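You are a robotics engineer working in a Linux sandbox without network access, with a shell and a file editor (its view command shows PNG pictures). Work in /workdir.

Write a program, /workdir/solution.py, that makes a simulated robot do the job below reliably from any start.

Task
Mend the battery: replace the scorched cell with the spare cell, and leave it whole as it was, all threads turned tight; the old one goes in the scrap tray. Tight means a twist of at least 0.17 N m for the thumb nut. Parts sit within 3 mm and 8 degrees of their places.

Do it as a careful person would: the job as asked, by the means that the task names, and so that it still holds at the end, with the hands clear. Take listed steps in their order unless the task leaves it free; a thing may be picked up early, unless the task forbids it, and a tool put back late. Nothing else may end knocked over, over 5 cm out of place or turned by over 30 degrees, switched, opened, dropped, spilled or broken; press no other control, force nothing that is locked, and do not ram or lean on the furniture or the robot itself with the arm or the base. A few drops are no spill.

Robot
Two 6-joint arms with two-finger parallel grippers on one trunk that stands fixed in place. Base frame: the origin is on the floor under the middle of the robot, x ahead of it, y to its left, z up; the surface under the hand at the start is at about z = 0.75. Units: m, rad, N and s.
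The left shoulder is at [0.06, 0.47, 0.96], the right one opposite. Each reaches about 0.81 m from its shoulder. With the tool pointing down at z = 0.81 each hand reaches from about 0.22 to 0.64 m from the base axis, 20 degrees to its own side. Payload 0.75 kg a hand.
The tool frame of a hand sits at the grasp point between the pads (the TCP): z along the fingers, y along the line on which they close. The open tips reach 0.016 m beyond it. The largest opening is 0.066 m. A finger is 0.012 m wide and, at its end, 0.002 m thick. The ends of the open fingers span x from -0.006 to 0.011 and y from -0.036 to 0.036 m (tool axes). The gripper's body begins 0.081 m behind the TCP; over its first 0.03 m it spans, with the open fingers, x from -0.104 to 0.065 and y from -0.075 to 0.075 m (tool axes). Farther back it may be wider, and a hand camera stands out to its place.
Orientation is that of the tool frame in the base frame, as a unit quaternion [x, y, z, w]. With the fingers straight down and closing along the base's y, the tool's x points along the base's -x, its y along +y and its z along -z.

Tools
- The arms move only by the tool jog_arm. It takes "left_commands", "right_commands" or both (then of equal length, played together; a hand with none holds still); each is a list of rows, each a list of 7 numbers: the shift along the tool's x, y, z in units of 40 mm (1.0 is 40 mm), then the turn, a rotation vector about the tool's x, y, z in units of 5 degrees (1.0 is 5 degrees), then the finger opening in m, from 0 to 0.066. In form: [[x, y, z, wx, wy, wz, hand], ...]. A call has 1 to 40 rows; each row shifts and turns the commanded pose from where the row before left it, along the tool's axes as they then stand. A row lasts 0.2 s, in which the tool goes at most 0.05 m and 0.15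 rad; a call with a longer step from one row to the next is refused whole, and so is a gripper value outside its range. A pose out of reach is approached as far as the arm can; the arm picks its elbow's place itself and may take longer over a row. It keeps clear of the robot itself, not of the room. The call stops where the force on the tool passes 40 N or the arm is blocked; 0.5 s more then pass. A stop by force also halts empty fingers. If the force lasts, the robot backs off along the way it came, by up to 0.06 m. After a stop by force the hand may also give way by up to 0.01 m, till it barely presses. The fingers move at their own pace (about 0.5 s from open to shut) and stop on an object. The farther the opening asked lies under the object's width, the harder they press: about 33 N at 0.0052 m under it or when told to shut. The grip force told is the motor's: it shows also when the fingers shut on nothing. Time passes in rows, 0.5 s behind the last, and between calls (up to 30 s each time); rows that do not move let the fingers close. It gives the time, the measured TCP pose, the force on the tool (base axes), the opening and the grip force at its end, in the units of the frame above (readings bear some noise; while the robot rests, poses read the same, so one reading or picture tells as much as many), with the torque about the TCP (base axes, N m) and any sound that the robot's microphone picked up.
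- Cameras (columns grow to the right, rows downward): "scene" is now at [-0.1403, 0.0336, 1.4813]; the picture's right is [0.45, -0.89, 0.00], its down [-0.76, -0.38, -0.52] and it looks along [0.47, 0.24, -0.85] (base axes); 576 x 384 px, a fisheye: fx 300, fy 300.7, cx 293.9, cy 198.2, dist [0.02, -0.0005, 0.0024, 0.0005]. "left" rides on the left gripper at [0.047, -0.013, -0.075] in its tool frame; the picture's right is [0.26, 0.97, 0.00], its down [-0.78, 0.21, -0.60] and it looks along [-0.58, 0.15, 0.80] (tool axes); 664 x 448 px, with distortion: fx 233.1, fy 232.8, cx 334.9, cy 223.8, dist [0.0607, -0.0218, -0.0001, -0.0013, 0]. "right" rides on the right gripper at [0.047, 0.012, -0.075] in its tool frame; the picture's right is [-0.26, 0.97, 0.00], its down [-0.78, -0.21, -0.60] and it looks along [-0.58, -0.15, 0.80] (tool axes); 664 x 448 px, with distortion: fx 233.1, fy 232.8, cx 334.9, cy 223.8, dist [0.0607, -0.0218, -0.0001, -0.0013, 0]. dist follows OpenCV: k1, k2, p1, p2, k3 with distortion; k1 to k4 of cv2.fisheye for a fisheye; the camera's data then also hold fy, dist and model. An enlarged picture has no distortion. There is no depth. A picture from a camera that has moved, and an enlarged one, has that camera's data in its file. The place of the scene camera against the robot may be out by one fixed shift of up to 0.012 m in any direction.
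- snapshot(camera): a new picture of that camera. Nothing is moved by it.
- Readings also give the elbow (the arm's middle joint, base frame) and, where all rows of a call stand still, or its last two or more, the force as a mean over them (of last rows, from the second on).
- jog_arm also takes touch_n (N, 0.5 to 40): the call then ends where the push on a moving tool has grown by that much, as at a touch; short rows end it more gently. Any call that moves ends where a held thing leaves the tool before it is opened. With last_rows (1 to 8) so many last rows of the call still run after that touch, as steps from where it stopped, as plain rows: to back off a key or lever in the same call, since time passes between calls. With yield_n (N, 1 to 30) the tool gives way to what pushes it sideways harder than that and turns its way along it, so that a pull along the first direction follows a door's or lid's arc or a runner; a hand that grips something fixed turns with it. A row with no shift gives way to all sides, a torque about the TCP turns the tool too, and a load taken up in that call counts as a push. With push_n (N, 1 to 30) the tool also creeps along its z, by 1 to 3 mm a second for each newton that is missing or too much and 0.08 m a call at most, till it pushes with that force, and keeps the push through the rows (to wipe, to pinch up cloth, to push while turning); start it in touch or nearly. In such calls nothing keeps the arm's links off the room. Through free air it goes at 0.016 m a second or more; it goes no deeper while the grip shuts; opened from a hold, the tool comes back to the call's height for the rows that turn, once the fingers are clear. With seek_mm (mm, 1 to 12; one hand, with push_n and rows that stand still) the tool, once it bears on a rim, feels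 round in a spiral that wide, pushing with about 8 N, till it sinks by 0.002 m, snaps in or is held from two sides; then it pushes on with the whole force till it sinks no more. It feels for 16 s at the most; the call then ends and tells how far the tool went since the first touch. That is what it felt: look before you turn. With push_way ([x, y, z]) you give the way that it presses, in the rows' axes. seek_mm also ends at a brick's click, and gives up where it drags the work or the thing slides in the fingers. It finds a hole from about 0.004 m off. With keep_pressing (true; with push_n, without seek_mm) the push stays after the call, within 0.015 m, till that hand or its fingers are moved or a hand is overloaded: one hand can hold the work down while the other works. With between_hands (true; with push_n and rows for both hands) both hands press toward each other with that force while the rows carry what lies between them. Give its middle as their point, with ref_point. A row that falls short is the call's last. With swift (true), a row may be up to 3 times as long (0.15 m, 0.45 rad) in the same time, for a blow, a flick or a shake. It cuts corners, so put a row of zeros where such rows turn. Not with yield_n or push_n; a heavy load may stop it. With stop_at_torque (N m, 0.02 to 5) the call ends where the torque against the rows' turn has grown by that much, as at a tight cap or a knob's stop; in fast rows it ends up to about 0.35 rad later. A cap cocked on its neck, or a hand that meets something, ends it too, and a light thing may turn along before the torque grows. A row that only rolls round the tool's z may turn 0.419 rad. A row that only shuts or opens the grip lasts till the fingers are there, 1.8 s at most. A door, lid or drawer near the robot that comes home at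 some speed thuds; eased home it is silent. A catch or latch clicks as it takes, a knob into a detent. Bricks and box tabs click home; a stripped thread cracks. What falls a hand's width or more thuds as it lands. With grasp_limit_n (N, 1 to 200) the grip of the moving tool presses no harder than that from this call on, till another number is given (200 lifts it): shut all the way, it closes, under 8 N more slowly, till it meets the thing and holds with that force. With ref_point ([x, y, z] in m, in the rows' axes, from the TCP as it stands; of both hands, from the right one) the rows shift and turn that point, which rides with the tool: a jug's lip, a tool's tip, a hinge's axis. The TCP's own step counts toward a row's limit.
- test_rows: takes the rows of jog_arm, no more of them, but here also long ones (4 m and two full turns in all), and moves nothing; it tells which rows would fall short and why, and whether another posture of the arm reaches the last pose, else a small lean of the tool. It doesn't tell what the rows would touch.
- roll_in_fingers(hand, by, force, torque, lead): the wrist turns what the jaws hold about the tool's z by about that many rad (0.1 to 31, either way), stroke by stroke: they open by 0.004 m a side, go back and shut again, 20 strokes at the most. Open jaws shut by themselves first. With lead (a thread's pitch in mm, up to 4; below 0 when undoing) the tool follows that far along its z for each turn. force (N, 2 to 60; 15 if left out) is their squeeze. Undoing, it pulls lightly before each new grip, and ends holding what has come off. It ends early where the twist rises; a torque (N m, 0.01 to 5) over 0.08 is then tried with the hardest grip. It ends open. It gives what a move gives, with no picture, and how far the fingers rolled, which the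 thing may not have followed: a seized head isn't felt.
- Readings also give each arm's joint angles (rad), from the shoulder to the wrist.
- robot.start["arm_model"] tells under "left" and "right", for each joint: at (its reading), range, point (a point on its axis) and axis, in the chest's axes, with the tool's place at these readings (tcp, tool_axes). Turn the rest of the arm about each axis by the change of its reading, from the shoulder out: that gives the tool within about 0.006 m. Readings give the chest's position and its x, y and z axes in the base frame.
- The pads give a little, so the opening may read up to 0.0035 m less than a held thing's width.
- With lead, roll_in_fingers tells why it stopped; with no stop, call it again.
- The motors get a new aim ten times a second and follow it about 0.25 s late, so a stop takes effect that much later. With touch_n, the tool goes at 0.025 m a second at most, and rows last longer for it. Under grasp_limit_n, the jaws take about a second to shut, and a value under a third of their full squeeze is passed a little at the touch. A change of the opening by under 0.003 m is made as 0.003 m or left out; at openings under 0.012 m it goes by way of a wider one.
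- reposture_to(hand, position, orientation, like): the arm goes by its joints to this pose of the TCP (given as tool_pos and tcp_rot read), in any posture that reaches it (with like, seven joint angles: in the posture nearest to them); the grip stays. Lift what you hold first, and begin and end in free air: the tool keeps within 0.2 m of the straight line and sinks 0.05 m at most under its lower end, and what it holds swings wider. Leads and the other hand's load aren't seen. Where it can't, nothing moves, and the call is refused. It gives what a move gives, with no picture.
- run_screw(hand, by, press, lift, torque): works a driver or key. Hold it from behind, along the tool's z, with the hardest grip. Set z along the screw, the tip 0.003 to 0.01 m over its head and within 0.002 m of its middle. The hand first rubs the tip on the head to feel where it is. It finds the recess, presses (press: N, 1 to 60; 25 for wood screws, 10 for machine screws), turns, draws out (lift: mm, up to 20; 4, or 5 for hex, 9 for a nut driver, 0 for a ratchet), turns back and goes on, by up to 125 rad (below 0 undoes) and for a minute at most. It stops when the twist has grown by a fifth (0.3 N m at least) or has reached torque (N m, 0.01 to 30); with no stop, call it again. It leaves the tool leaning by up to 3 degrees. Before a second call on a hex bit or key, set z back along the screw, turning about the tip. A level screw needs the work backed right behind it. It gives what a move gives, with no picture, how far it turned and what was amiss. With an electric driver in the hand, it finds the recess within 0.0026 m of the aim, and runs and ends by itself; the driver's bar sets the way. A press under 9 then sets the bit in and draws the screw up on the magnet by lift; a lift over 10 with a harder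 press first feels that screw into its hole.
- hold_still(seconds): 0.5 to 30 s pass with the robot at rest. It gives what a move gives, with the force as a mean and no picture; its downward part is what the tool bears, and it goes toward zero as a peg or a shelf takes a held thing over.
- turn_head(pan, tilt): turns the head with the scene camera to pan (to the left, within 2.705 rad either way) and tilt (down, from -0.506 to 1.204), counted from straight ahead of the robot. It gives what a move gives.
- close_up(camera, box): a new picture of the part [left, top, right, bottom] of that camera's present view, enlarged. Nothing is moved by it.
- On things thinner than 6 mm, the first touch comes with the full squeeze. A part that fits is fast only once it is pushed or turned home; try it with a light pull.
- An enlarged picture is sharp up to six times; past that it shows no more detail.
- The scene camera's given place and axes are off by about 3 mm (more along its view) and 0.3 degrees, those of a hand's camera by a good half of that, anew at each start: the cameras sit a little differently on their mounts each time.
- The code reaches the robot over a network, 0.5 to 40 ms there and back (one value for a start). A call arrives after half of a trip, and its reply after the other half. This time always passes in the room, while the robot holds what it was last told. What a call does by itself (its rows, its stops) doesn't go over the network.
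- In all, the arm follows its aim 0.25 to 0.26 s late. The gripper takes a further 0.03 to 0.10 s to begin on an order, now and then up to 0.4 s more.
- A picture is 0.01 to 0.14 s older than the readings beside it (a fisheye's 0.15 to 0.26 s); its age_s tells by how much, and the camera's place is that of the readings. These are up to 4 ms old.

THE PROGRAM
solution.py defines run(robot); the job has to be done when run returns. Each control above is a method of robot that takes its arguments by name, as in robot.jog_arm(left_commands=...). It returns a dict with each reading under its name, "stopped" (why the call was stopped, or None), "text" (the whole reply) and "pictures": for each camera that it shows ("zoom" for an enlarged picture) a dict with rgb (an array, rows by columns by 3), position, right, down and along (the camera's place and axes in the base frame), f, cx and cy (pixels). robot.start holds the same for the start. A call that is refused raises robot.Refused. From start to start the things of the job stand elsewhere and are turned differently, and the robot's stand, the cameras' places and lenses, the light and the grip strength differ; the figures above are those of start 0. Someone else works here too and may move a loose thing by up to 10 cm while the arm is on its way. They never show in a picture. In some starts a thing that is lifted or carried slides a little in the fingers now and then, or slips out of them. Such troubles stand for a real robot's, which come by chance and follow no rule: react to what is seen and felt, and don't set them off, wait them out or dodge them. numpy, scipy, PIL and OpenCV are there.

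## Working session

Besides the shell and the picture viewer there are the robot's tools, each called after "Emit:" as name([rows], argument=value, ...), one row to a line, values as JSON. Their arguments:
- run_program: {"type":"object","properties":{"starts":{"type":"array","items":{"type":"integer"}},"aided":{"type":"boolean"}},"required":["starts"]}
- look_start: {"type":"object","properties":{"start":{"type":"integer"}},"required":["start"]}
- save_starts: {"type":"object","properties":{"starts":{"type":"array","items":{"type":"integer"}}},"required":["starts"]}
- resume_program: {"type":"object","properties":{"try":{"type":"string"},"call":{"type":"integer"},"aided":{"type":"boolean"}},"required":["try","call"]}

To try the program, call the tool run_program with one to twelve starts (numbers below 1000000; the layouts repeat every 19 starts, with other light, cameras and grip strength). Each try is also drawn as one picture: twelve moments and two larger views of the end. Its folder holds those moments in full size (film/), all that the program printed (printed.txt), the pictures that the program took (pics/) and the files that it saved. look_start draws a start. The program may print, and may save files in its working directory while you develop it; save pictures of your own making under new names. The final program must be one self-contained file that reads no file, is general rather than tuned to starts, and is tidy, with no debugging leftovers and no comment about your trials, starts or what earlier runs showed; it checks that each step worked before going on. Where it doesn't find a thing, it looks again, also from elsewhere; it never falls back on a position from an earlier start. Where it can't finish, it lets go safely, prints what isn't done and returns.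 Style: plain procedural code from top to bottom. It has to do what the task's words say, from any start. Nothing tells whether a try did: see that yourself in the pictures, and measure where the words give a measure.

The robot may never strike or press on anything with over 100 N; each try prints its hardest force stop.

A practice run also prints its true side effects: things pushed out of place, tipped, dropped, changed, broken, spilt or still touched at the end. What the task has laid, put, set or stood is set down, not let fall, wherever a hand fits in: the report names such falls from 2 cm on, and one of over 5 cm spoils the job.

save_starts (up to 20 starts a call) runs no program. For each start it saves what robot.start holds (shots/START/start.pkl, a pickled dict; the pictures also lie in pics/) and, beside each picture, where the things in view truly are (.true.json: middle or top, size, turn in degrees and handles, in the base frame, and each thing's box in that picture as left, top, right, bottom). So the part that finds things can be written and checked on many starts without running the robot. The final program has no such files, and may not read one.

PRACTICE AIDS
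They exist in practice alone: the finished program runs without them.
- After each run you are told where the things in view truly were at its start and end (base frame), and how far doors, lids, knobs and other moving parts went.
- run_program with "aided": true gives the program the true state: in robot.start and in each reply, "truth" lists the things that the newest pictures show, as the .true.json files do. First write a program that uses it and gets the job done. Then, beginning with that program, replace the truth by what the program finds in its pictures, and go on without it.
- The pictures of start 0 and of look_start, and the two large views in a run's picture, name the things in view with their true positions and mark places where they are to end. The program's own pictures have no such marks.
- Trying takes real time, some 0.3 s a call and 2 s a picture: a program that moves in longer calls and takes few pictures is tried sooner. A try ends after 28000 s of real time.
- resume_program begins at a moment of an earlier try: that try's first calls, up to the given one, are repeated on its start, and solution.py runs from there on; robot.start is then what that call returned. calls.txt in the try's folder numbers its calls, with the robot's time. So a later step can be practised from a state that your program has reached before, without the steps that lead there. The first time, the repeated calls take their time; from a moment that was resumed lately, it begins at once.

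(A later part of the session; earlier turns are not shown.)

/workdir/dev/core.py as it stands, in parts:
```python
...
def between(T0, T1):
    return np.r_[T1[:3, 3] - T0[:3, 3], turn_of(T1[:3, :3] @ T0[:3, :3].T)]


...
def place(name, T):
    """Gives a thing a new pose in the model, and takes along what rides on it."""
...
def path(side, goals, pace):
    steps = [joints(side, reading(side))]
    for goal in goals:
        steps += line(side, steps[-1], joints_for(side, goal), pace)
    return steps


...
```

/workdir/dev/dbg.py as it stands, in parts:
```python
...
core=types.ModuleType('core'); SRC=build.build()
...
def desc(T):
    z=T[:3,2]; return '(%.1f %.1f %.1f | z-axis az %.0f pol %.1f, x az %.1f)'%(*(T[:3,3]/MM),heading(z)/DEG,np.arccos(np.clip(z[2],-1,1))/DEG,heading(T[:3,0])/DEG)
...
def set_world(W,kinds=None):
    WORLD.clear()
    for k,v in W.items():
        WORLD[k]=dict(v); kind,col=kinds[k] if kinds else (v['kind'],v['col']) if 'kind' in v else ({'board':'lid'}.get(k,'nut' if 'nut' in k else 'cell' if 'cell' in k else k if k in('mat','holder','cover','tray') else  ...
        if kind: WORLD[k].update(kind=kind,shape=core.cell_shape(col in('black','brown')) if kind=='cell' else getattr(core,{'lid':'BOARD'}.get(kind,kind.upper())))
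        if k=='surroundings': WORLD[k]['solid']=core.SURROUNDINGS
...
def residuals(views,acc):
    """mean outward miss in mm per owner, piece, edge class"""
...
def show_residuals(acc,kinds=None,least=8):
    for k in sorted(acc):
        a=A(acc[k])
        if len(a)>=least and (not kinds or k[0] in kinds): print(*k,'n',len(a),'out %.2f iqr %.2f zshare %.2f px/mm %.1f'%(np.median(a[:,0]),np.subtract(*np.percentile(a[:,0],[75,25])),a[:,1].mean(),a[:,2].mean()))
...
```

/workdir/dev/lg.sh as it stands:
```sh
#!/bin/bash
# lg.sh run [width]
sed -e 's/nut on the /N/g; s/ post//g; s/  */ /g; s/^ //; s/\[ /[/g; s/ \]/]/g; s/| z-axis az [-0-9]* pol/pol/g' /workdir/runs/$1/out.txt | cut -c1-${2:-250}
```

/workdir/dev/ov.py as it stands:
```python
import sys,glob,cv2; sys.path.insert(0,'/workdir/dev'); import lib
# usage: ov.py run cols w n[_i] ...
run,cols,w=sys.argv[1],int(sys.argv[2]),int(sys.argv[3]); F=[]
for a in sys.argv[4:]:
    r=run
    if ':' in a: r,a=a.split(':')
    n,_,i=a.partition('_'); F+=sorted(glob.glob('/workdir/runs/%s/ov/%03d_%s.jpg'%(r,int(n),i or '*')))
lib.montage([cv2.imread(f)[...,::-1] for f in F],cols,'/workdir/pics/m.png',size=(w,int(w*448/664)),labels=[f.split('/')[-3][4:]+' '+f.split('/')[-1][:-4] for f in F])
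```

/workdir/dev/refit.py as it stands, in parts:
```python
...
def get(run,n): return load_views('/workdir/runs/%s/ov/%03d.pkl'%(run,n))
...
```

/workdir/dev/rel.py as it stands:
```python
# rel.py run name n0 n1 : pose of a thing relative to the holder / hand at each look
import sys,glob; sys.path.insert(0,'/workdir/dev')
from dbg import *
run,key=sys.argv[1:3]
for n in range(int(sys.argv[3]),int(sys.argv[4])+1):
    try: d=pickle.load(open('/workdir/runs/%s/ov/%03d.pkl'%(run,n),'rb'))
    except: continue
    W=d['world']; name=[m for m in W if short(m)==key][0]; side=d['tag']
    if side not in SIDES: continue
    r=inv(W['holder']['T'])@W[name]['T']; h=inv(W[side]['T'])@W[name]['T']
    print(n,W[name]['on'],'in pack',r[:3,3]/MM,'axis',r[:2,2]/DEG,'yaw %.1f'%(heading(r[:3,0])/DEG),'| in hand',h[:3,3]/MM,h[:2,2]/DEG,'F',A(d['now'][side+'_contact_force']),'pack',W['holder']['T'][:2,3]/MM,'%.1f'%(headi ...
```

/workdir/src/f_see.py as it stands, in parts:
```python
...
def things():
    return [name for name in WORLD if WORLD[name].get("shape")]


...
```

```bash
cd /workdir; dev/lg.sh 021_start14 200 | awk '$1>=256' | sed 's/ | mat.*holder [0-9/]*//' | cut -c1-190 | head -150
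```

```text
257 303.6 look#16 left d [0. 0. 0.3 -0.2 0.3 0.1] scorched[-0.2 0.1 1.5 -0. 1.7 -0.2] | mat 4/4 tray 28/28 scorched 95/99
258 304.8 move left 1 miss [1.1 -1.4 2.4 0. -0.1 0.2] F [9.2 -10.3 -3.1] Tz 0.02 gap 16.8 {'pace': 0.004, 'touching': True}
261 305.8 look#17 left d [0. 0.1 0. -0.3 0.4 -0.] scorched[0.1 -0.1 -0.1 -0.5 1. 0.] | tray 28/28 scorched 97/100
261 305.8 RELEASE left scorched cell
262 306.8 grip left 0.033 F [-6.1 7.3 0.6] Tz -0.01 gap 32.8
263 308.3 move left 1 miss [1.1 -1.7 1.3 -0.4 -0.4 -0.] F [3.6 -3.2 -5.7] Tz -0.02 gap 32.8 {'pace': 0.01}
265 308.3 look#18 left d [0. 0.1 -0.6 0.6 -2. -0.1] tray[0.7 0.2 -0. 0. -0. 0.] scorched[7.2 0.7 -0. 0.4 -0. -0.9] | mat 65/65 tray 57/57 scorched 135/148
265 308.3 CHECKPOINT scrap_the_old_cell calls 265
265 308.3 STEP put_in_the_spare
265 308.3 PLAN spare cell 1 right from (368.5 -8.3 816.5 yaw 60 lean -0 q [56 61 47 1 72 -3]) to holder (402.5 -176.6 826.2 yaw 75 lean 0 q [40 41 83 1 57 -34]) True cpu 0.2
265 308.3 REACH right spare cell
265 308.3 travel left (256.6 332.3 1090.0 yaw -35 lean -0 q [-34 -12 97 -3 95 1])
266 313.0 move left 5 miss [0.5 1.2 -1.7 0.1 0.4 0.1] F [1. -2.2 -4.8] Tz -0.01 gap 32.8 
266 313.0 travel right (368.5 -8.3 856.5 yaw 60 lean -0 q [56 58 44 1 78 -3])
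267 318.0 move right 5 miss [1.5 -1.1 -1.9 -0.6 -0. -0.1] F [-10.2 -13.8 -1.5] Tz 0.02 gap 65.9 
268 318.0 look#19 right d [-1.2 -0.8 0.5 0.3 -0. 0.1] holder[-0. 0.8 0. 0. -0. 0.] Nred[0. 0.3 0. 0. -0. -1.4] first 87/103 second 7/11 Nred 48/48 tray 16/16 spare 112/156
269 319.1 move right 1 miss [0.5 -0.3 -2.9 -0.1 -0.1 0.2] F [-6.8 -10. -0.1] Tz 0.02 gap 33.0 
270 319.1 look#20 right d [0.2 -0.1 0.2 0.1 0.1 0.3] holder[0.6 0.2 0. 0. -0. 0.2] Nred[0.2 -0.2 0. 0. -0. -0.9] first 90/106 second 8/8 Nred 48/48 spare 112/155
271 320.9 move right 2 miss [1.2 0.5 1.6 0.1 0.1 0.1] F [3.1 3.8 3.4] Tz 0.00 gap 33.0 {'pace': 0.008}
273 320.9 look#21 right d [-0.3 0.6 -1.1 -0.5 -0.3 -0.2] Nred[0.3 0.5 0. 0. -0. 0.3] spare[0.1 0.7 0. 0. -0. -4.3] first 27/33 Nred 48/48 spare 260/300
274 322.1 move right 1 miss [0.4 0.8 3. 0.1 -0.4 0.1] F [10.1 15.5 -2.4] Tz -0.08 gap 33.0 {'pace': 0.01}
275 323.0 move right 1 miss [0.3 -0.7 -0.4 -0.1 0.1 -0.2] F [2.2 5.3 1.9] Tz -0.02 gap 33.0 {'pace': 0.01}
276 323.9 move right 1 miss [-0.4 0.2 -0.4 0. 0. -0.2] F [6.6 9.8 -1.5] Tz -0.04 gap 33.0 {'pace': 0.01}
278 325.7 grip right 0 F [4.4 6.2 0.4] Tz -0.02 gap 16.8
278 325.7 LIFT spare cell
279 327.6 move right 1 miss [-0.2 -0.4 -0. -0.1 -0.2 0.2] F [-1.8 -2.8 -6.6] Tz -0.01 gap 16.8 {'pace': 0.008, 'touching': True}
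281 327.6 look#22 right d [-0.1 -0.2 0.3 0.3 0.2 0.] Nred[-0.6 -0.2 0. 0. -0. -1.] spare[0.3 -0.1 -0.5 0.6 -0.3 0.5] first 90/106 second 8/11 Nred 47/48 spare 140/149
281 327.6 SET_DOWN right spare cell holder
281 327.6 travel right (403.2 -175.7 873.7 yaw 76 lean 0 q [40 37 79 1 66 -35])
282 331.9 move right 5 miss [-1.3 1.4 0.7 0.5 0.1 -0.1] F [1.2 1.9 4.4] Tz -0.00 gap 16.8 
283 331.9 look#23 right d [0.6 0.6 0.4 -0.5 -0.1 -0.2] fourth 6/12 cover 50/50 spare 66/74
284 331.9 look#24 right d [-0.1 0.1 -0.2 -0.1 -0. 0.] fourth 7/12 cover 50/50 spare 63/74
285 333.3 move right 1 miss [-0.7 0.6 0. -0.2 0.1 -0.1] F [2.2 2. 2.8] Tz -0.02 gap 16.8 {'pace': 0.01}
286 334.2 move right 1 miss [-0.7 0.2 -0.1 0.2 -0. 0.1] F [5.2 4.8 -4.] Tz -0.00 gap 16.8 {'pace': 0.01}
288 334.2 look#25 right d [0.2 -0.6 -0.1 0.3 0. -0.] spare[0.1 0.2 -0.8 -0.1 -0.3 0.] fourth 4/12 cover 47/48 spare 119/131
289 335.4 move right 1 miss [-0.9 -0.9 -1.7 0.1 0.1 -0.1] F [-7.9 -8.6 -0.5] Tz 0.02 gap 16.8 {'pace': 0.01}
290 336.3 move right 1 miss [-0.5 0.1 0.3 -0. 0.3 -0.1] F [-4.5 -3.8 -0.8] Tz 0.01 gap 16.8 {'pace': 0.01}
292 336.3 look#26 right d [0.2 0.1 0.1 -0.1 -0. -0.1] spare[0.2 0.1 -0.7 0.1 -0.1 0.] fourth 3/11 cover 47/48 spare 120/132
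293 337.8 move right 1 miss [0.7 0.1 0.2 0.1 -0. -0.1] F [1.3 1.9 3.2] Tz -0.07 gap 16.8 {'pace': 0.004, 'touching': True}
294 339.1 move right 1 miss [0.5 -0. 0.4 0.1 -0. -0.1] F [1.3 0.5 3.6] Tz -0.01 gap 16.8 {'pace': 0.004, 'touching': True}
295 340.7 move right 1 miss [0.7 -0. 4.2 0.1 -0.2 -0.2] F [0.9 0.2 14.5] Tz 0.02 gap 16.8 {'pace': 0.004, 'touching': True}
298 341.6 look#27 right d [-0.6 0.1 -0.2 0.3 -0.1 0.1] spare[0.4 0.1 -0.1 -0.3 0.9 -0.] fourth 8/20 cover 39/39 spare 46/49
299 343.3 move right 1 miss [-0.8 -0.6 -0.4 0. -0.1 -0.1] F [-1.2 -1.3 -5.3] Tz 0.03 gap 16.8 {'pace': 0.008, 'touching': True}
300 344.2 move right 1 miss [-0. 0.2 0.1 0. -0. -0.1] F [5. 4.3 -2.2] Tz -0.00 gap 16.8 {'pace': 0.01}
302 344.2 look#28 right d [0.5 0.2 0.2 -0.3 0.2 -0.1] spare[-0.3 0.1 -0. -0.2 -0.6 0.2] fourth 4/11 cover 45/45 spare 116/132
303 345.8 move right 1 miss [2.3 1.7 7.9 0.7 -0.7 -0.1] F [3.6 2.6 17.5] Tz 0.03 gap 16.8 {'pace': 0.004, 'touching': True}
303 345.8 FEEL_IN right
304 345.8 SEEK time: 358.1 / left_tool_pos: [0.2504, 0.3306, 1.0909] / left_tcp_rot: [0.307, 0.951, -0.027, 0.002] / left_contact_force: [1.6, -1.1, -1.0] / left_mean force: [1.6, -1.06, -0.
307 359.0 look#29 right d [-0.4 -0.3 -0.4 0.1 0. 0.1] spare[-0.7 0. -2.4 0.3 -2.9 -0.] fourth 7/12 board 10/10 cover 52/52 spare 123/133
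308 360.2 move right 1 miss [-4. 0.7 -1.7 -0.1 0.8 0.1] F [6. 4.6 -2.6] Tz -0.05 gap 16.8 {'pace': 0.008, 'touching': True}
309 361.1 move right 1 miss [-5. -2.8 -2. -0.2 0.5 0.] F [-6.3 -8.3 8.7] Tz 0.00 gap 16.8 {'pace': 0.01}
310 362.0 move right 1 miss [-4.1 -2. -2.4 -0.5 0.7 0.] F [-8. -9.5 8.] Tz -0.01 gap 16.8 {'pace': 0.01}
311 362.9 move right 1 miss [-3. -0.7 -1.4 -0.3 0.6 -0.] F [-7.8 -7.6 1.3] Tz -0.06 gap 16.8 {'pace': 0.01}
312 363.8 move right 1 miss [-2.4 0.2 -1.2 -0.2 0.3 -0.1] F [-3.5 -4.2 -1.6] Tz 0.03 gap 16.8 {'pace': 0.01}
313 364.7 move right 1 miss [-0.5 1.4 0.1 0.1 0.1 0.] F [-3.9 -4.4 -2.4] Tz -0.01 gap 16.8 {'pace': 0.01}
314 365.6 move right 1 miss [-1.2 1.4 -0.7 0.2 0.1 0.3] F [7.3 7. -1.4] Tz 0.00 gap 16.8 {'pace': 0.01}
316 365.6 look#30 right d [0.4 -0. 0.3 -0.1 -0. -0.1] spare[0.3 0.1 -0.5 -0.2 0.6 -0.] fourth 5/11 board 8/8 cover 50/51 spare 117/126
317 366.8 move right 1 miss [-1. 0.7 -1.3 -0.1 0.2 0.1] F [8.2 7. 0.8] Tz -0.05 gap 16.8 {'pace': 0.01}
318 367.7 move right 1 miss [-0.9 0.6 -1.2 -0.1 0.2 0.1] F [3.5 3.6 -2.1] Tz -0.03 gap 16.8 {'pace': 0.01}
319 368.6 move right 1 miss [-0.8 0.5 -1. 0.1 0.2 -0.1] F [2.5 2.9 -2.8] Tz -0.05 gap 16.8 {'pace': 0.01}
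320 369.5 move right 1 miss [-0.6 0.3 -0.9 0.1 0.2 -0.1] F [2.6 2.3 -3.1] Tz -0.05 gap 16.8 {'pace': 0.01}
322 369.5 look#31 right d [-0.2 0.1 -0. 0. -0. 0.1] fourth 4/11 board 4/4 cover 50/50 spare 114/123
323 371.1 move right 1 miss [-0.7 -0.5 -4.2 -0.2 0.3 0.1] F [1.7 2.9 2.9] Tz -0.05 gap 16.8 {'pace': 0.004, 'touching': True}
324 372.2 move right 1 miss [-0.8 -0.6 -3.8 -0.1 0.2 0.1] F [3.2 2.9 2.8] Tz -0.03 gap 16.8 {'pace': 0.004, 'touching': True}
325 373.5 move right 1 miss [0.3 0.2 4.9 0.1 -0.1 0.2] F [1. 1.6 20.2] Tz 0.04 gap 16.8 {'pace': 0.004, 'touching': True}
325 373.5 FEEL_IN right
326 373.5 SEEK time: 390.2 / left_tool_pos: [0.2499, 0.3307, 1.0917] / left_tcp_rot: [0.308, 0.951, -0.028, 0.003] / left_contact_force: [0.5, -1.2, 0.8] / left_mean force: [0.89, -0.46, 0.1
329 391.1 look#32 right d [-0.7 -0.1 0.2 0.1 -0.3 -0.] holder[-0.3 0.9 0. -0. -0. 0.] spare[0.4 -0. 0.1 -0.7 1.6 -0.1] fourth 9/22 cover 31/31 spare 38/39
330 392.8 move right 1 miss [2.6 3.9 -9.1 0.1 -0.2 0.1] F [-2.9 -4.3 -7.9] Tz -0.01 gap 16.8 {'pace': 0.008, 'touching': True}
331 393.9 move right 1 miss [3.2 8.1 -4.6 0.6 -0.8 0.2] F [8.5 7.5 -1.7] Tz 0.00 gap 16.8 {'pace': 0.01}
332 394.9 move right 1 miss [2.9 6.6 -1.2 0.8 -0.5 0.1] F [8.1 7.5 -4.1] Tz 0.01 gap 16.8 {'pace': 0.01}
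333 395.8 move right 1 miss [1.5 3.4 -0.8 0.3 -0.3 0.1] F [5.8 4.9 -4.1] Tz 0.05 gap 16.8 {'pace': 0.01}
334 396.7 move right 1 miss [1. 2.1 -0.8 0.2 -0.2 0.3] F [9.3 8.9 -3.2] Tz 0.02 gap 16.8 {'pace': 0.01}
335 397.6 move right 1 miss [1.9 0.8 -0.9 0.2 -0.2 -0.] F [7.7 6.7 -3.3] Tz -0.03 gap 16.8 {'pace': 0.01}
336 398.5 move right 1 miss [0.9 0.2 -0.6 0.3 -0.1 -0.1] F [8.6 7.8 -3.5] Tz -0.02 gap 16.8 {'pace': 0.01}
338 398.5 look#33 right d [0.1 -0.3 -0.1 -0.2 0.2 -0.1] holder[1.6 0.7 0. -0. 0. 0.6] board[-0.8 -0.6 -0. -0. -0. -0.3] spare[0.6 -0.4 -1.2 1.2 4.4 -0.] fourth 6/12 cover 46
339 399.6 move right 1 miss [-0.1 1.4 0.3 -0.3 -0.3 0.1] F [9.8 8.8 -3.6] Tz 0.00 gap 16.8 {'pace': 0.01}
340 400.5 move right 1 miss [0.3 0.9 -0. 0.2 0. 0.1] F [5.3 5. -0.7] Tz 0.02 gap 16.8 {'pace': 0.01}
341 401.4 move right 1 miss [-0.3 0.4 0.1 -0. 0.1 0.1] F [5.1 4.9 -2.7] Tz -0.05 gap 16.8 {'pace': 0.01}
343 401.4 look#34 right d [-0.3 -0.4 -0.2 0.3 -0.1 -0.] board[0.5 0. -0. -0. -0. 0.3] spare[0.4 0.1 0.1 -0.2 0.9 -0.] fourth 6/16 cover 45/45 spare 84/107
344 402.9 move right 1 miss [1.5 3.7 6.9 0.7 -0.3 -0.] F [1.5 2.8 12.4] Tz 0.03 gap 16.8 {'pace': 0.004, 'touching': True}
344 402.9 FEEL_IN right
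345 402.9 SEEK time: 414.3 / left_tool_pos: [0.2498, 0.3308, 1.092] / left_tcp_rot: [0.308, 0.951, -0.028, 0.004] / left_contact_force: [0.8, -0.6, 2.3] / left_mean force: [0.53, -0.3, 0.09]
345 402.9 STOPPED jog_arm stopped in row 2 (right hand): it sank and bears again, or is held from two sides; the commanded pose is now the measured one
346 415.8 move right 1 miss [0.3 -2.8 3.8 0.1 0.1 0.] F [4.5 11.2 0.2] Tz 0.04 gap 16.8 {'pace': 0.004, 'touching': True}
347 417.6 move right 1 miss [-0.1 -4.1 13.6 0.2 -0.2 -0.1] F [-3.3 2.7 8.4] Tz 0.03 gap 16.8 {'pace': 0.004, 'touching': True}
347 417.6 FEEL_IN right
348 417.6 SEEK time: 422.4 / left_tool_pos: [0.2497, 0.3309, 1.0917] / left_tcp_rot: [0.308, 0.951, -0.028, 0.004] / left_contact_force: [0.7, 0.7, 1.5] / left_mean force: [0.66, -0.56, 1.05
348 417.6 STOPPED jog_arm stopped in row 2 (right hand): it sank and bears again, or is held from two sides; the commanded pose is now the measured one
351 423.4 look#35 right d [0.3 0.3 -0.2 -0.1 0.2 -0.] spare[-0.5 0.2 -0.3 -1.1 -1.6 0.1] fourth 22/32 cover 37/37 spare 43/44
351 423.4 RELEASE right spare cell
352 425.3 grip right 0.033 F [1.6 1.7 0.5] Tz -0.03 gap 33.0
353 427.0 move right 1 miss [2.5 -10.6 9.4 -0.6 -0.6 -0.3] F [-1.5 -0.7 -5.8] Tz -0.04 gap 33.0 {'pace': 0.01}
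355 427.0 look#36 right d [0.2 1.1 0.1 0.2 -0. 0.1] holder[-0.1 0.9 -0. 0. -0. 0.1] spare[-0.2 -0.1 0.6 0.1 -0.1 0.] first 21/25 second 20/22 fourth 8/19 cover 38/40 spare
355 427.0 CHECKPOINT put_in_the_spare calls 355
355 427.0 STEP take_hands_clear
355 427.0 travel right (256.6 -332.3 1090.0 yaw 35 lean -0 q [34 -11 95 1 97 0])
356 431.4 move right 5 miss [-3. -5.5 2.7 -0.1 -0.6 -0.4] F [0.3 0.8 -5.8] Tz -0.02 gap 33.0 
356 431.4 CHECKPOINT take_hands_clear calls 356
356 431.4 END real 372 cpu 16
```

```bash
cd /workdir && grep -n SEEK runs/021_start14/out.txt | cut -c1-100; sed -n '95,104p' runs/021_start14/calls.txt | cut -c1-200; python dev/rel.py 021_start14 spare 21 36 | cut -c1-200; python dev/ov.py 021_start14 3 660 22_1 26_1 27_1 28_1 29_1 34_1
```

```text
104: 304  345.8     SEEK time: 358.1 / left_tool_pos: [0.2504, 0.3306, 1.0909] / left_tcp_rot: [0.30
123: 326  373.5     SEEK time: 390.2 / left_tool_pos: [0.2499, 0.3307, 1.0917] / left_tcp_rot: [0.30
139: 345  402.9     SEEK time: 414.3 / left_tool_pos: [0.2498, 0.3308, 1.092] / left_tcp_rot: [0.308
144: 348  417.6     SEEK time: 422.4 / left_tool_pos: [0.2497, 0.3309, 1.0917] / left_tcp_rot: [0.30
95 128.5 s close_up
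96 129.6 s jog_arm
97 132.3 s jog_arm
98 133.7 s jog_arm
99 136.4 s jog_arm
100 136.4 s snapshot
101 136.5 s close_up
102 137.6 s jog_arm
103 140.3 s jog_arm
104 141.0 s jog_arm
21 None in pack [-35.2 148.2  32.5] axis [-0. -0.] yaw 2.8 | in hand [ 3.1  0.7 28.5] [ 0.2 -0.4] F [3.1 3.8 3.4] pack [ 402.2 -158.6] -0.2
22 right in pack [-35.1 148.2  73.2] axis [-0.6 -0.1] yaw 2.1 | in hand [ 2.2 -0.1 27.3] [0.3 0.8] F [-1.8 -2.8 -6.6] pack [ 402.2 -158.9] 0.1
23 right in pack [ -0.3 -17.2  91.6] axis [-0.2  0.2] yaw 21.8 | in hand [ 2.5 -0.2 27.1] [0.1 1.1] F [1.2 1.9 4.4] pack [ 401.9 -158.9] -0.1
24 right in pack [ -0.3 -17.2  91.4] axis [-0.2  0.3] yaw 21.8 | in hand [ 2.5 -0.1 27.1] [0.1 1.1] F [1.2 1.9 4.4] pack [ 401.9 -158.8] -0.1
25 right in pack [ -1.  -19.3  74.9] axis [ 0.1 -0.8] yaw 22.1 | in hand [ 2.6  0.1 26.3] [0.4 0.9] F [ 5.2  4.8 -4. ] pack [ 402.1 -158.7] -0.2
26 right in pack [ -0.7 -19.   75.4] axis [0.2 0.1] yaw 21.9 | in hand [ 2.9  0.2 25.7] [0.5 1. ] F [-4.5 -3.8 -0.8] pack [ 402.2 -158.8] -0.2
27 right in pack [  0.  -19.5  44.3] axis [0.2 0.4] yaw 22.0 | in hand [ 3.3  0.3 25.6] [-0.4  0.7] F [3.1 1.6 6.4] pack [ 402.1 -158.3] -0.2
28 right in pack [  0.3 -18.4  74.8] axis [ 0.2 -0.3] yaw 21.6 | in hand [ 3.   0.4 25.6] [0.2 0.5] F [ 5.   4.3 -2.2] pack [ 402.2 -158.4] -0.2
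29 right in pack [  2.7 -25.   73.1] axis [-2.3 -3.3] yaw 22.2 | in hand [ 2.2  0.4 23.2] [3.1 0.7] F [6.7 3.4 9. ] pack [ 402.2 -158.4] -0.2
30 right in pack [ -1.1 -17.9  74.5] axis [0.5 0.4] yaw 22.2 | in hand [ 2.6  0.5 22.7] [2.5 0.5] F [ 7.3  7.  -1.4] pack [ 402.2 -158.4] -0.2
31 right in pack [ -0.9 -18.6  73.6] axis [ 0.1 -0.2] yaw 22.0 | in hand [ 2.6  0.5 22.6] [2.6 0.5] F [ 2.6  2.3 -3.1] pack [ 402.2 -158.4] -0.1
32 right in pack [ -0.1 -18.6  44.8] axis [1.  2.4] yaw 21.6 | in hand [ 2.9  0.5 22.7] [ 1.  -0.2] F [-20.  -20.3   9.4] pack [ 401.9 -157.5] -0.1
33 right in pack [ -0.7 -20.5  74.9] axis [0.2 4.5] yaw 21.2 | in hand [ 3.6  0.2 21.5] [-3.5  1. ] F [ 8.6  7.8 -3.5] pack [ 403.5 -156.8] 0.5
34 right in pack [ -0.7 -19.5  74.1] axis [0.5 0.6] yaw 22.1 | in hand [ 4.   0.2 21.7] [-4.4  0.8] F [ 5.1  4.9 -2.7] pack [ 403.5 -156.5] 0.5
35 right in pack [ -0.2 -21.   44.2] axis [ 0.3 -2.2] yaw 22.1 | in hand [ 3.5  0.4 21.3] [-2.8 -0.4] F [ 8.5 14.6 -6.8] pack [ 403.8 -156.6] 0.4
36 holder in pack [ -0.2 -19.1  42.8] axis [-0.1 -0.1] yaw 22.0 | in hand [-3.6  6.3 73.1] [-4.5 -0.1] F [-1.5 -0.7 -5.8] pack [ 403.7 -155.6] 0.5
```

View /workdir/pics/m.png

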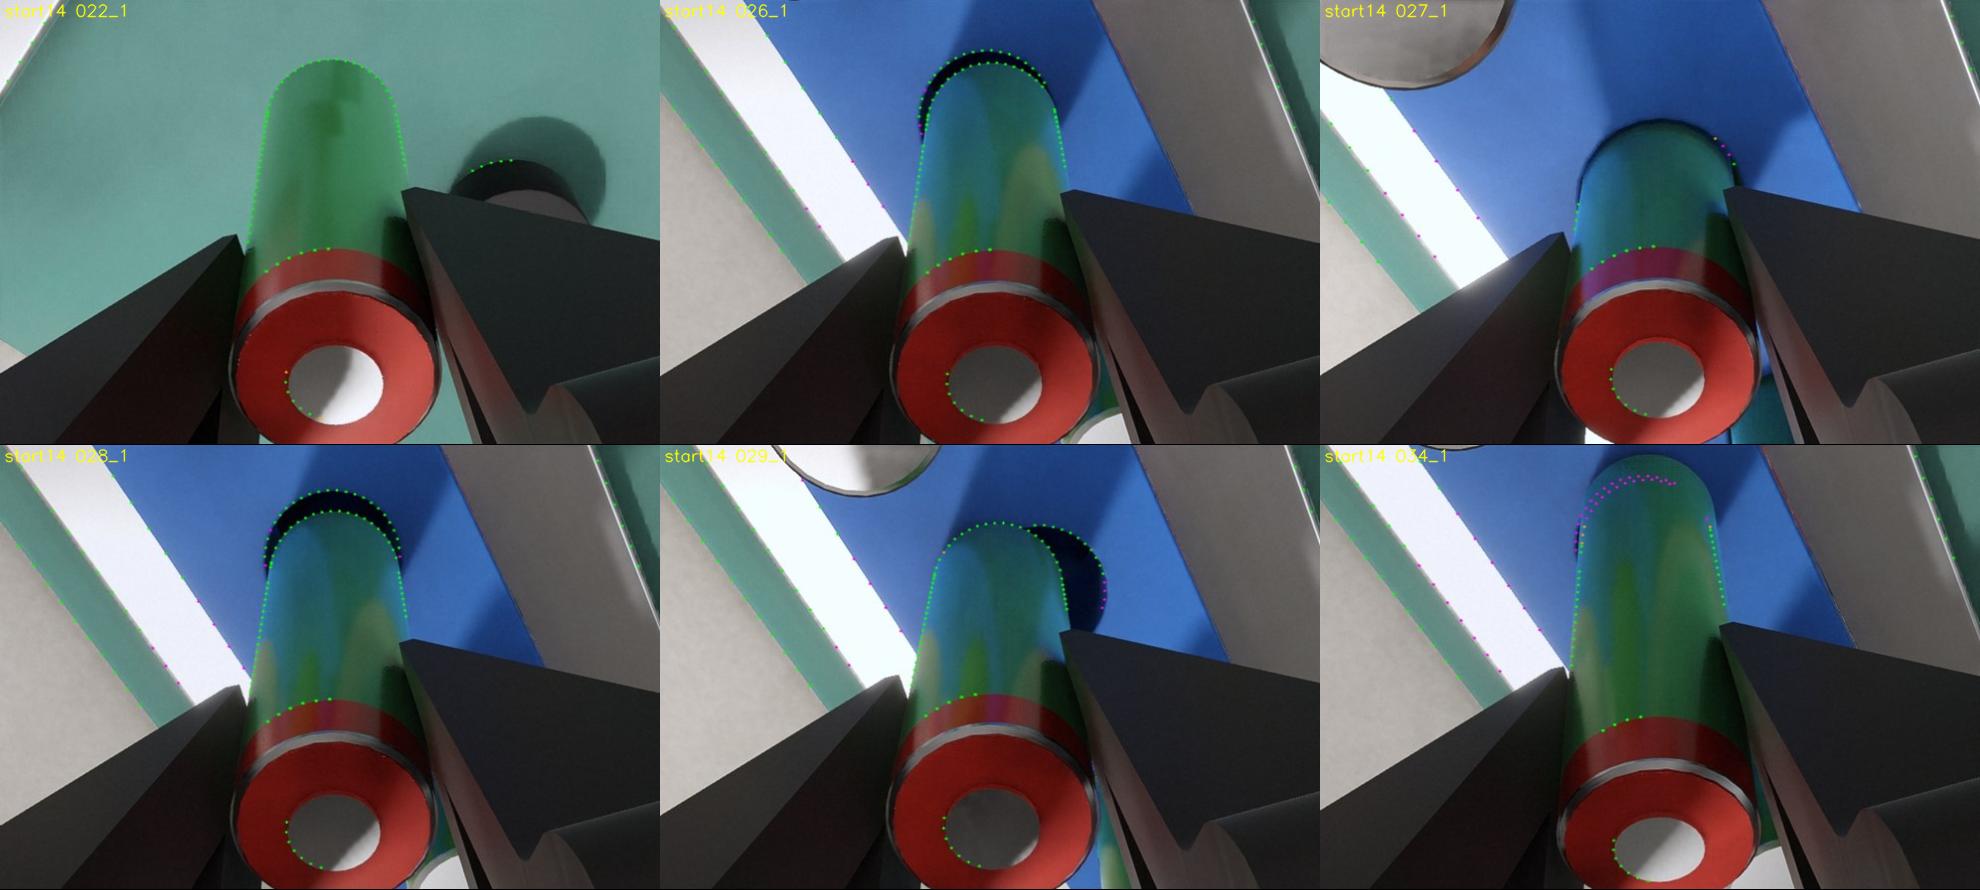

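```bash
cd /workdir && cat > dev/t2.py <<'EOF'
import sys; sys.path.insert(0,'/workdir/dev')
from refit import *
name='spare cell'
for n in (21,27,36):
    d=get('021_start14',n); set_world(d['world']); side='right'
    if n!=21:
        WORLD[name]['on']='holder'; T=inv(at('holder'))@at(name); T[2,3]=0.0422; place(name,at('holder')@T)
        fr={side:HAND_SPREAD,name:[1,1,0.01,1,1,0.01]}
    else: fr={side:HAND_SPREAD,name:ON_A_SURFACE}
    h0=at(side)
    for _ in range(2): core.fit(d['views'],[m for m in things() if m!=name],{side:HAND_SPREAD},(6,3,3))
    print(n,'hand d',between(h0,at(side))/U)
    fr.pop(side)
    t=core.fit(d['views'],things(),fr,(14,6,3,3)); print(t[name],desc(inv(at(side))@at(name)))
    acc={}; residuals(d['views'][1:],acc); show_residuals(acc,['cell'],5)
print()
for n in (22,25,26,28):
    d=get('021_start14',n); set_world(d['world'])
    for _ in range(4): t=core.fit(d['views'][1:],[name],{name:IN_HAND},(6,3,3))
    print(n,t[name],desc(inv(at(side))@at(name)))
    for _ in range(4): t=core.fit(d['views'][:1],[name],{name:IN_HAND},(6,3,3))
    print(n,'wide',t[name],desc(inv(at(side))@at(name)))
EOF
python dev/t2.py
```

```text
21 hand d [-0.  -0.1  0.   0.1 -0.   0.1]
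(261, 300) (3.2 0.7 28.5 | z-axis az -72 pol 179.6, x az -122.4)
cell 0 b green/teal n 23 out -0.22 iqr 0.21 zshare -0.15 px/mm 7.7
cell 0 s green/teal n 51 out -0.01 iqr 0.21 zshare 0.00 px/mm 8.7
cell 0 t green/red n 10 out -0.10 iqr 0.04 zshare 0.39 px/mm 11.8
cell 0 t red/green n 6 out 0.11 iqr 0.08 zshare -0.25 px/mm 11.5
cell 1 b red/green n 16 out 0.10 iqr 0.07 zshare -0.34 px/mm 11.7
cell 1 t red/teal n 17 out 0.08 iqr 0.06 zshare 0.26 px/mm 11.4
cell 2 t any/red n 16 out 0.20 iqr 0.47 zshare 0.31 px/mm 11.4
27 hand d [ 0.   0.1  0.  -0.1  0.  -0.1]
(43, 49) (2.4 -0.1 27.7 | z-axis az 140 pol 179.2, x az -126.5)
cell 0 t green/red n 5 out 0.01 iqr 0.00 zshare 0.41 px/mm 11.6
cell 1 b red/green n 6 out -0.01 iqr 0.03 zshare -0.39 px/mm 11.6
cell 2 t any/red n 7 out 0.12 iqr 0.50 zshare 0.31 px/mm 11.3
36 hand d [-0.1  0.   0.1 -0.  -0.   0. ]
(173, 194) (-3.8 6.3 73.8 | z-axis az -179 pol 175.3, x az -126.6)
cell 0 s green/black n 6 out 0.05 iqr 0.10 zshare 0.00 px/mm 8.9
cell 0 s green/blue n 15 out -0.00 iqr 0.16 zshare -0.00 px/mm 9.7
cell 0 t green/red n 12 out -0.01 iqr 0.06 zshare 0.37 px/mm 11.0
cell 0 t red/green n 5 out 0.05 iqr 0.04 zshare -0.24 px/mm 10.7
cell 1 b red/green n 17 out 0.02 iqr 0.06 zshare -0.33 px/mm 10.9
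cell 1 t red/blue n 22 out 0.04 iqr 0.20 zshare 0.29 px/mm 10.4
cell 2 t any/red n 15 out 0.23 iqr 0.38 zshare 0.30 px/mm 10.6

22 (71, 72) (2.3 -0.1 27.0 | z-axis az 70 pol 179.1, x az -126.1)
22 wide (75, 77) (2.2 -0.1 27.3 | z-axis az 68 pol 179.1, x az -125.6)
25 (70, 70) (3.3 0.4 24.3 | z-axis az 56 pol 178.6, x az -127.0)
25 wide (55, 67) (2.6 0.1 26.4 | z-axis az 64 pol 178.9, x az -126.5)
26 (68, 68) (3.4 0.4 24.3 | z-axis az 57 pol 178.6, x az -126.9)
26 wide (49, 61) (2.6 -0.0 26.3 | z-axis az 65 pol 178.6, x az -126.8)
28 (65, 65) (3.4 0.6 24.4 | z-axis az 55 pol 179.2, x az -126.4)
28 wide (47, 62) (3.0 0.2 25.9 | z-axis az 80 pol 179.4, x az -126.0)
```

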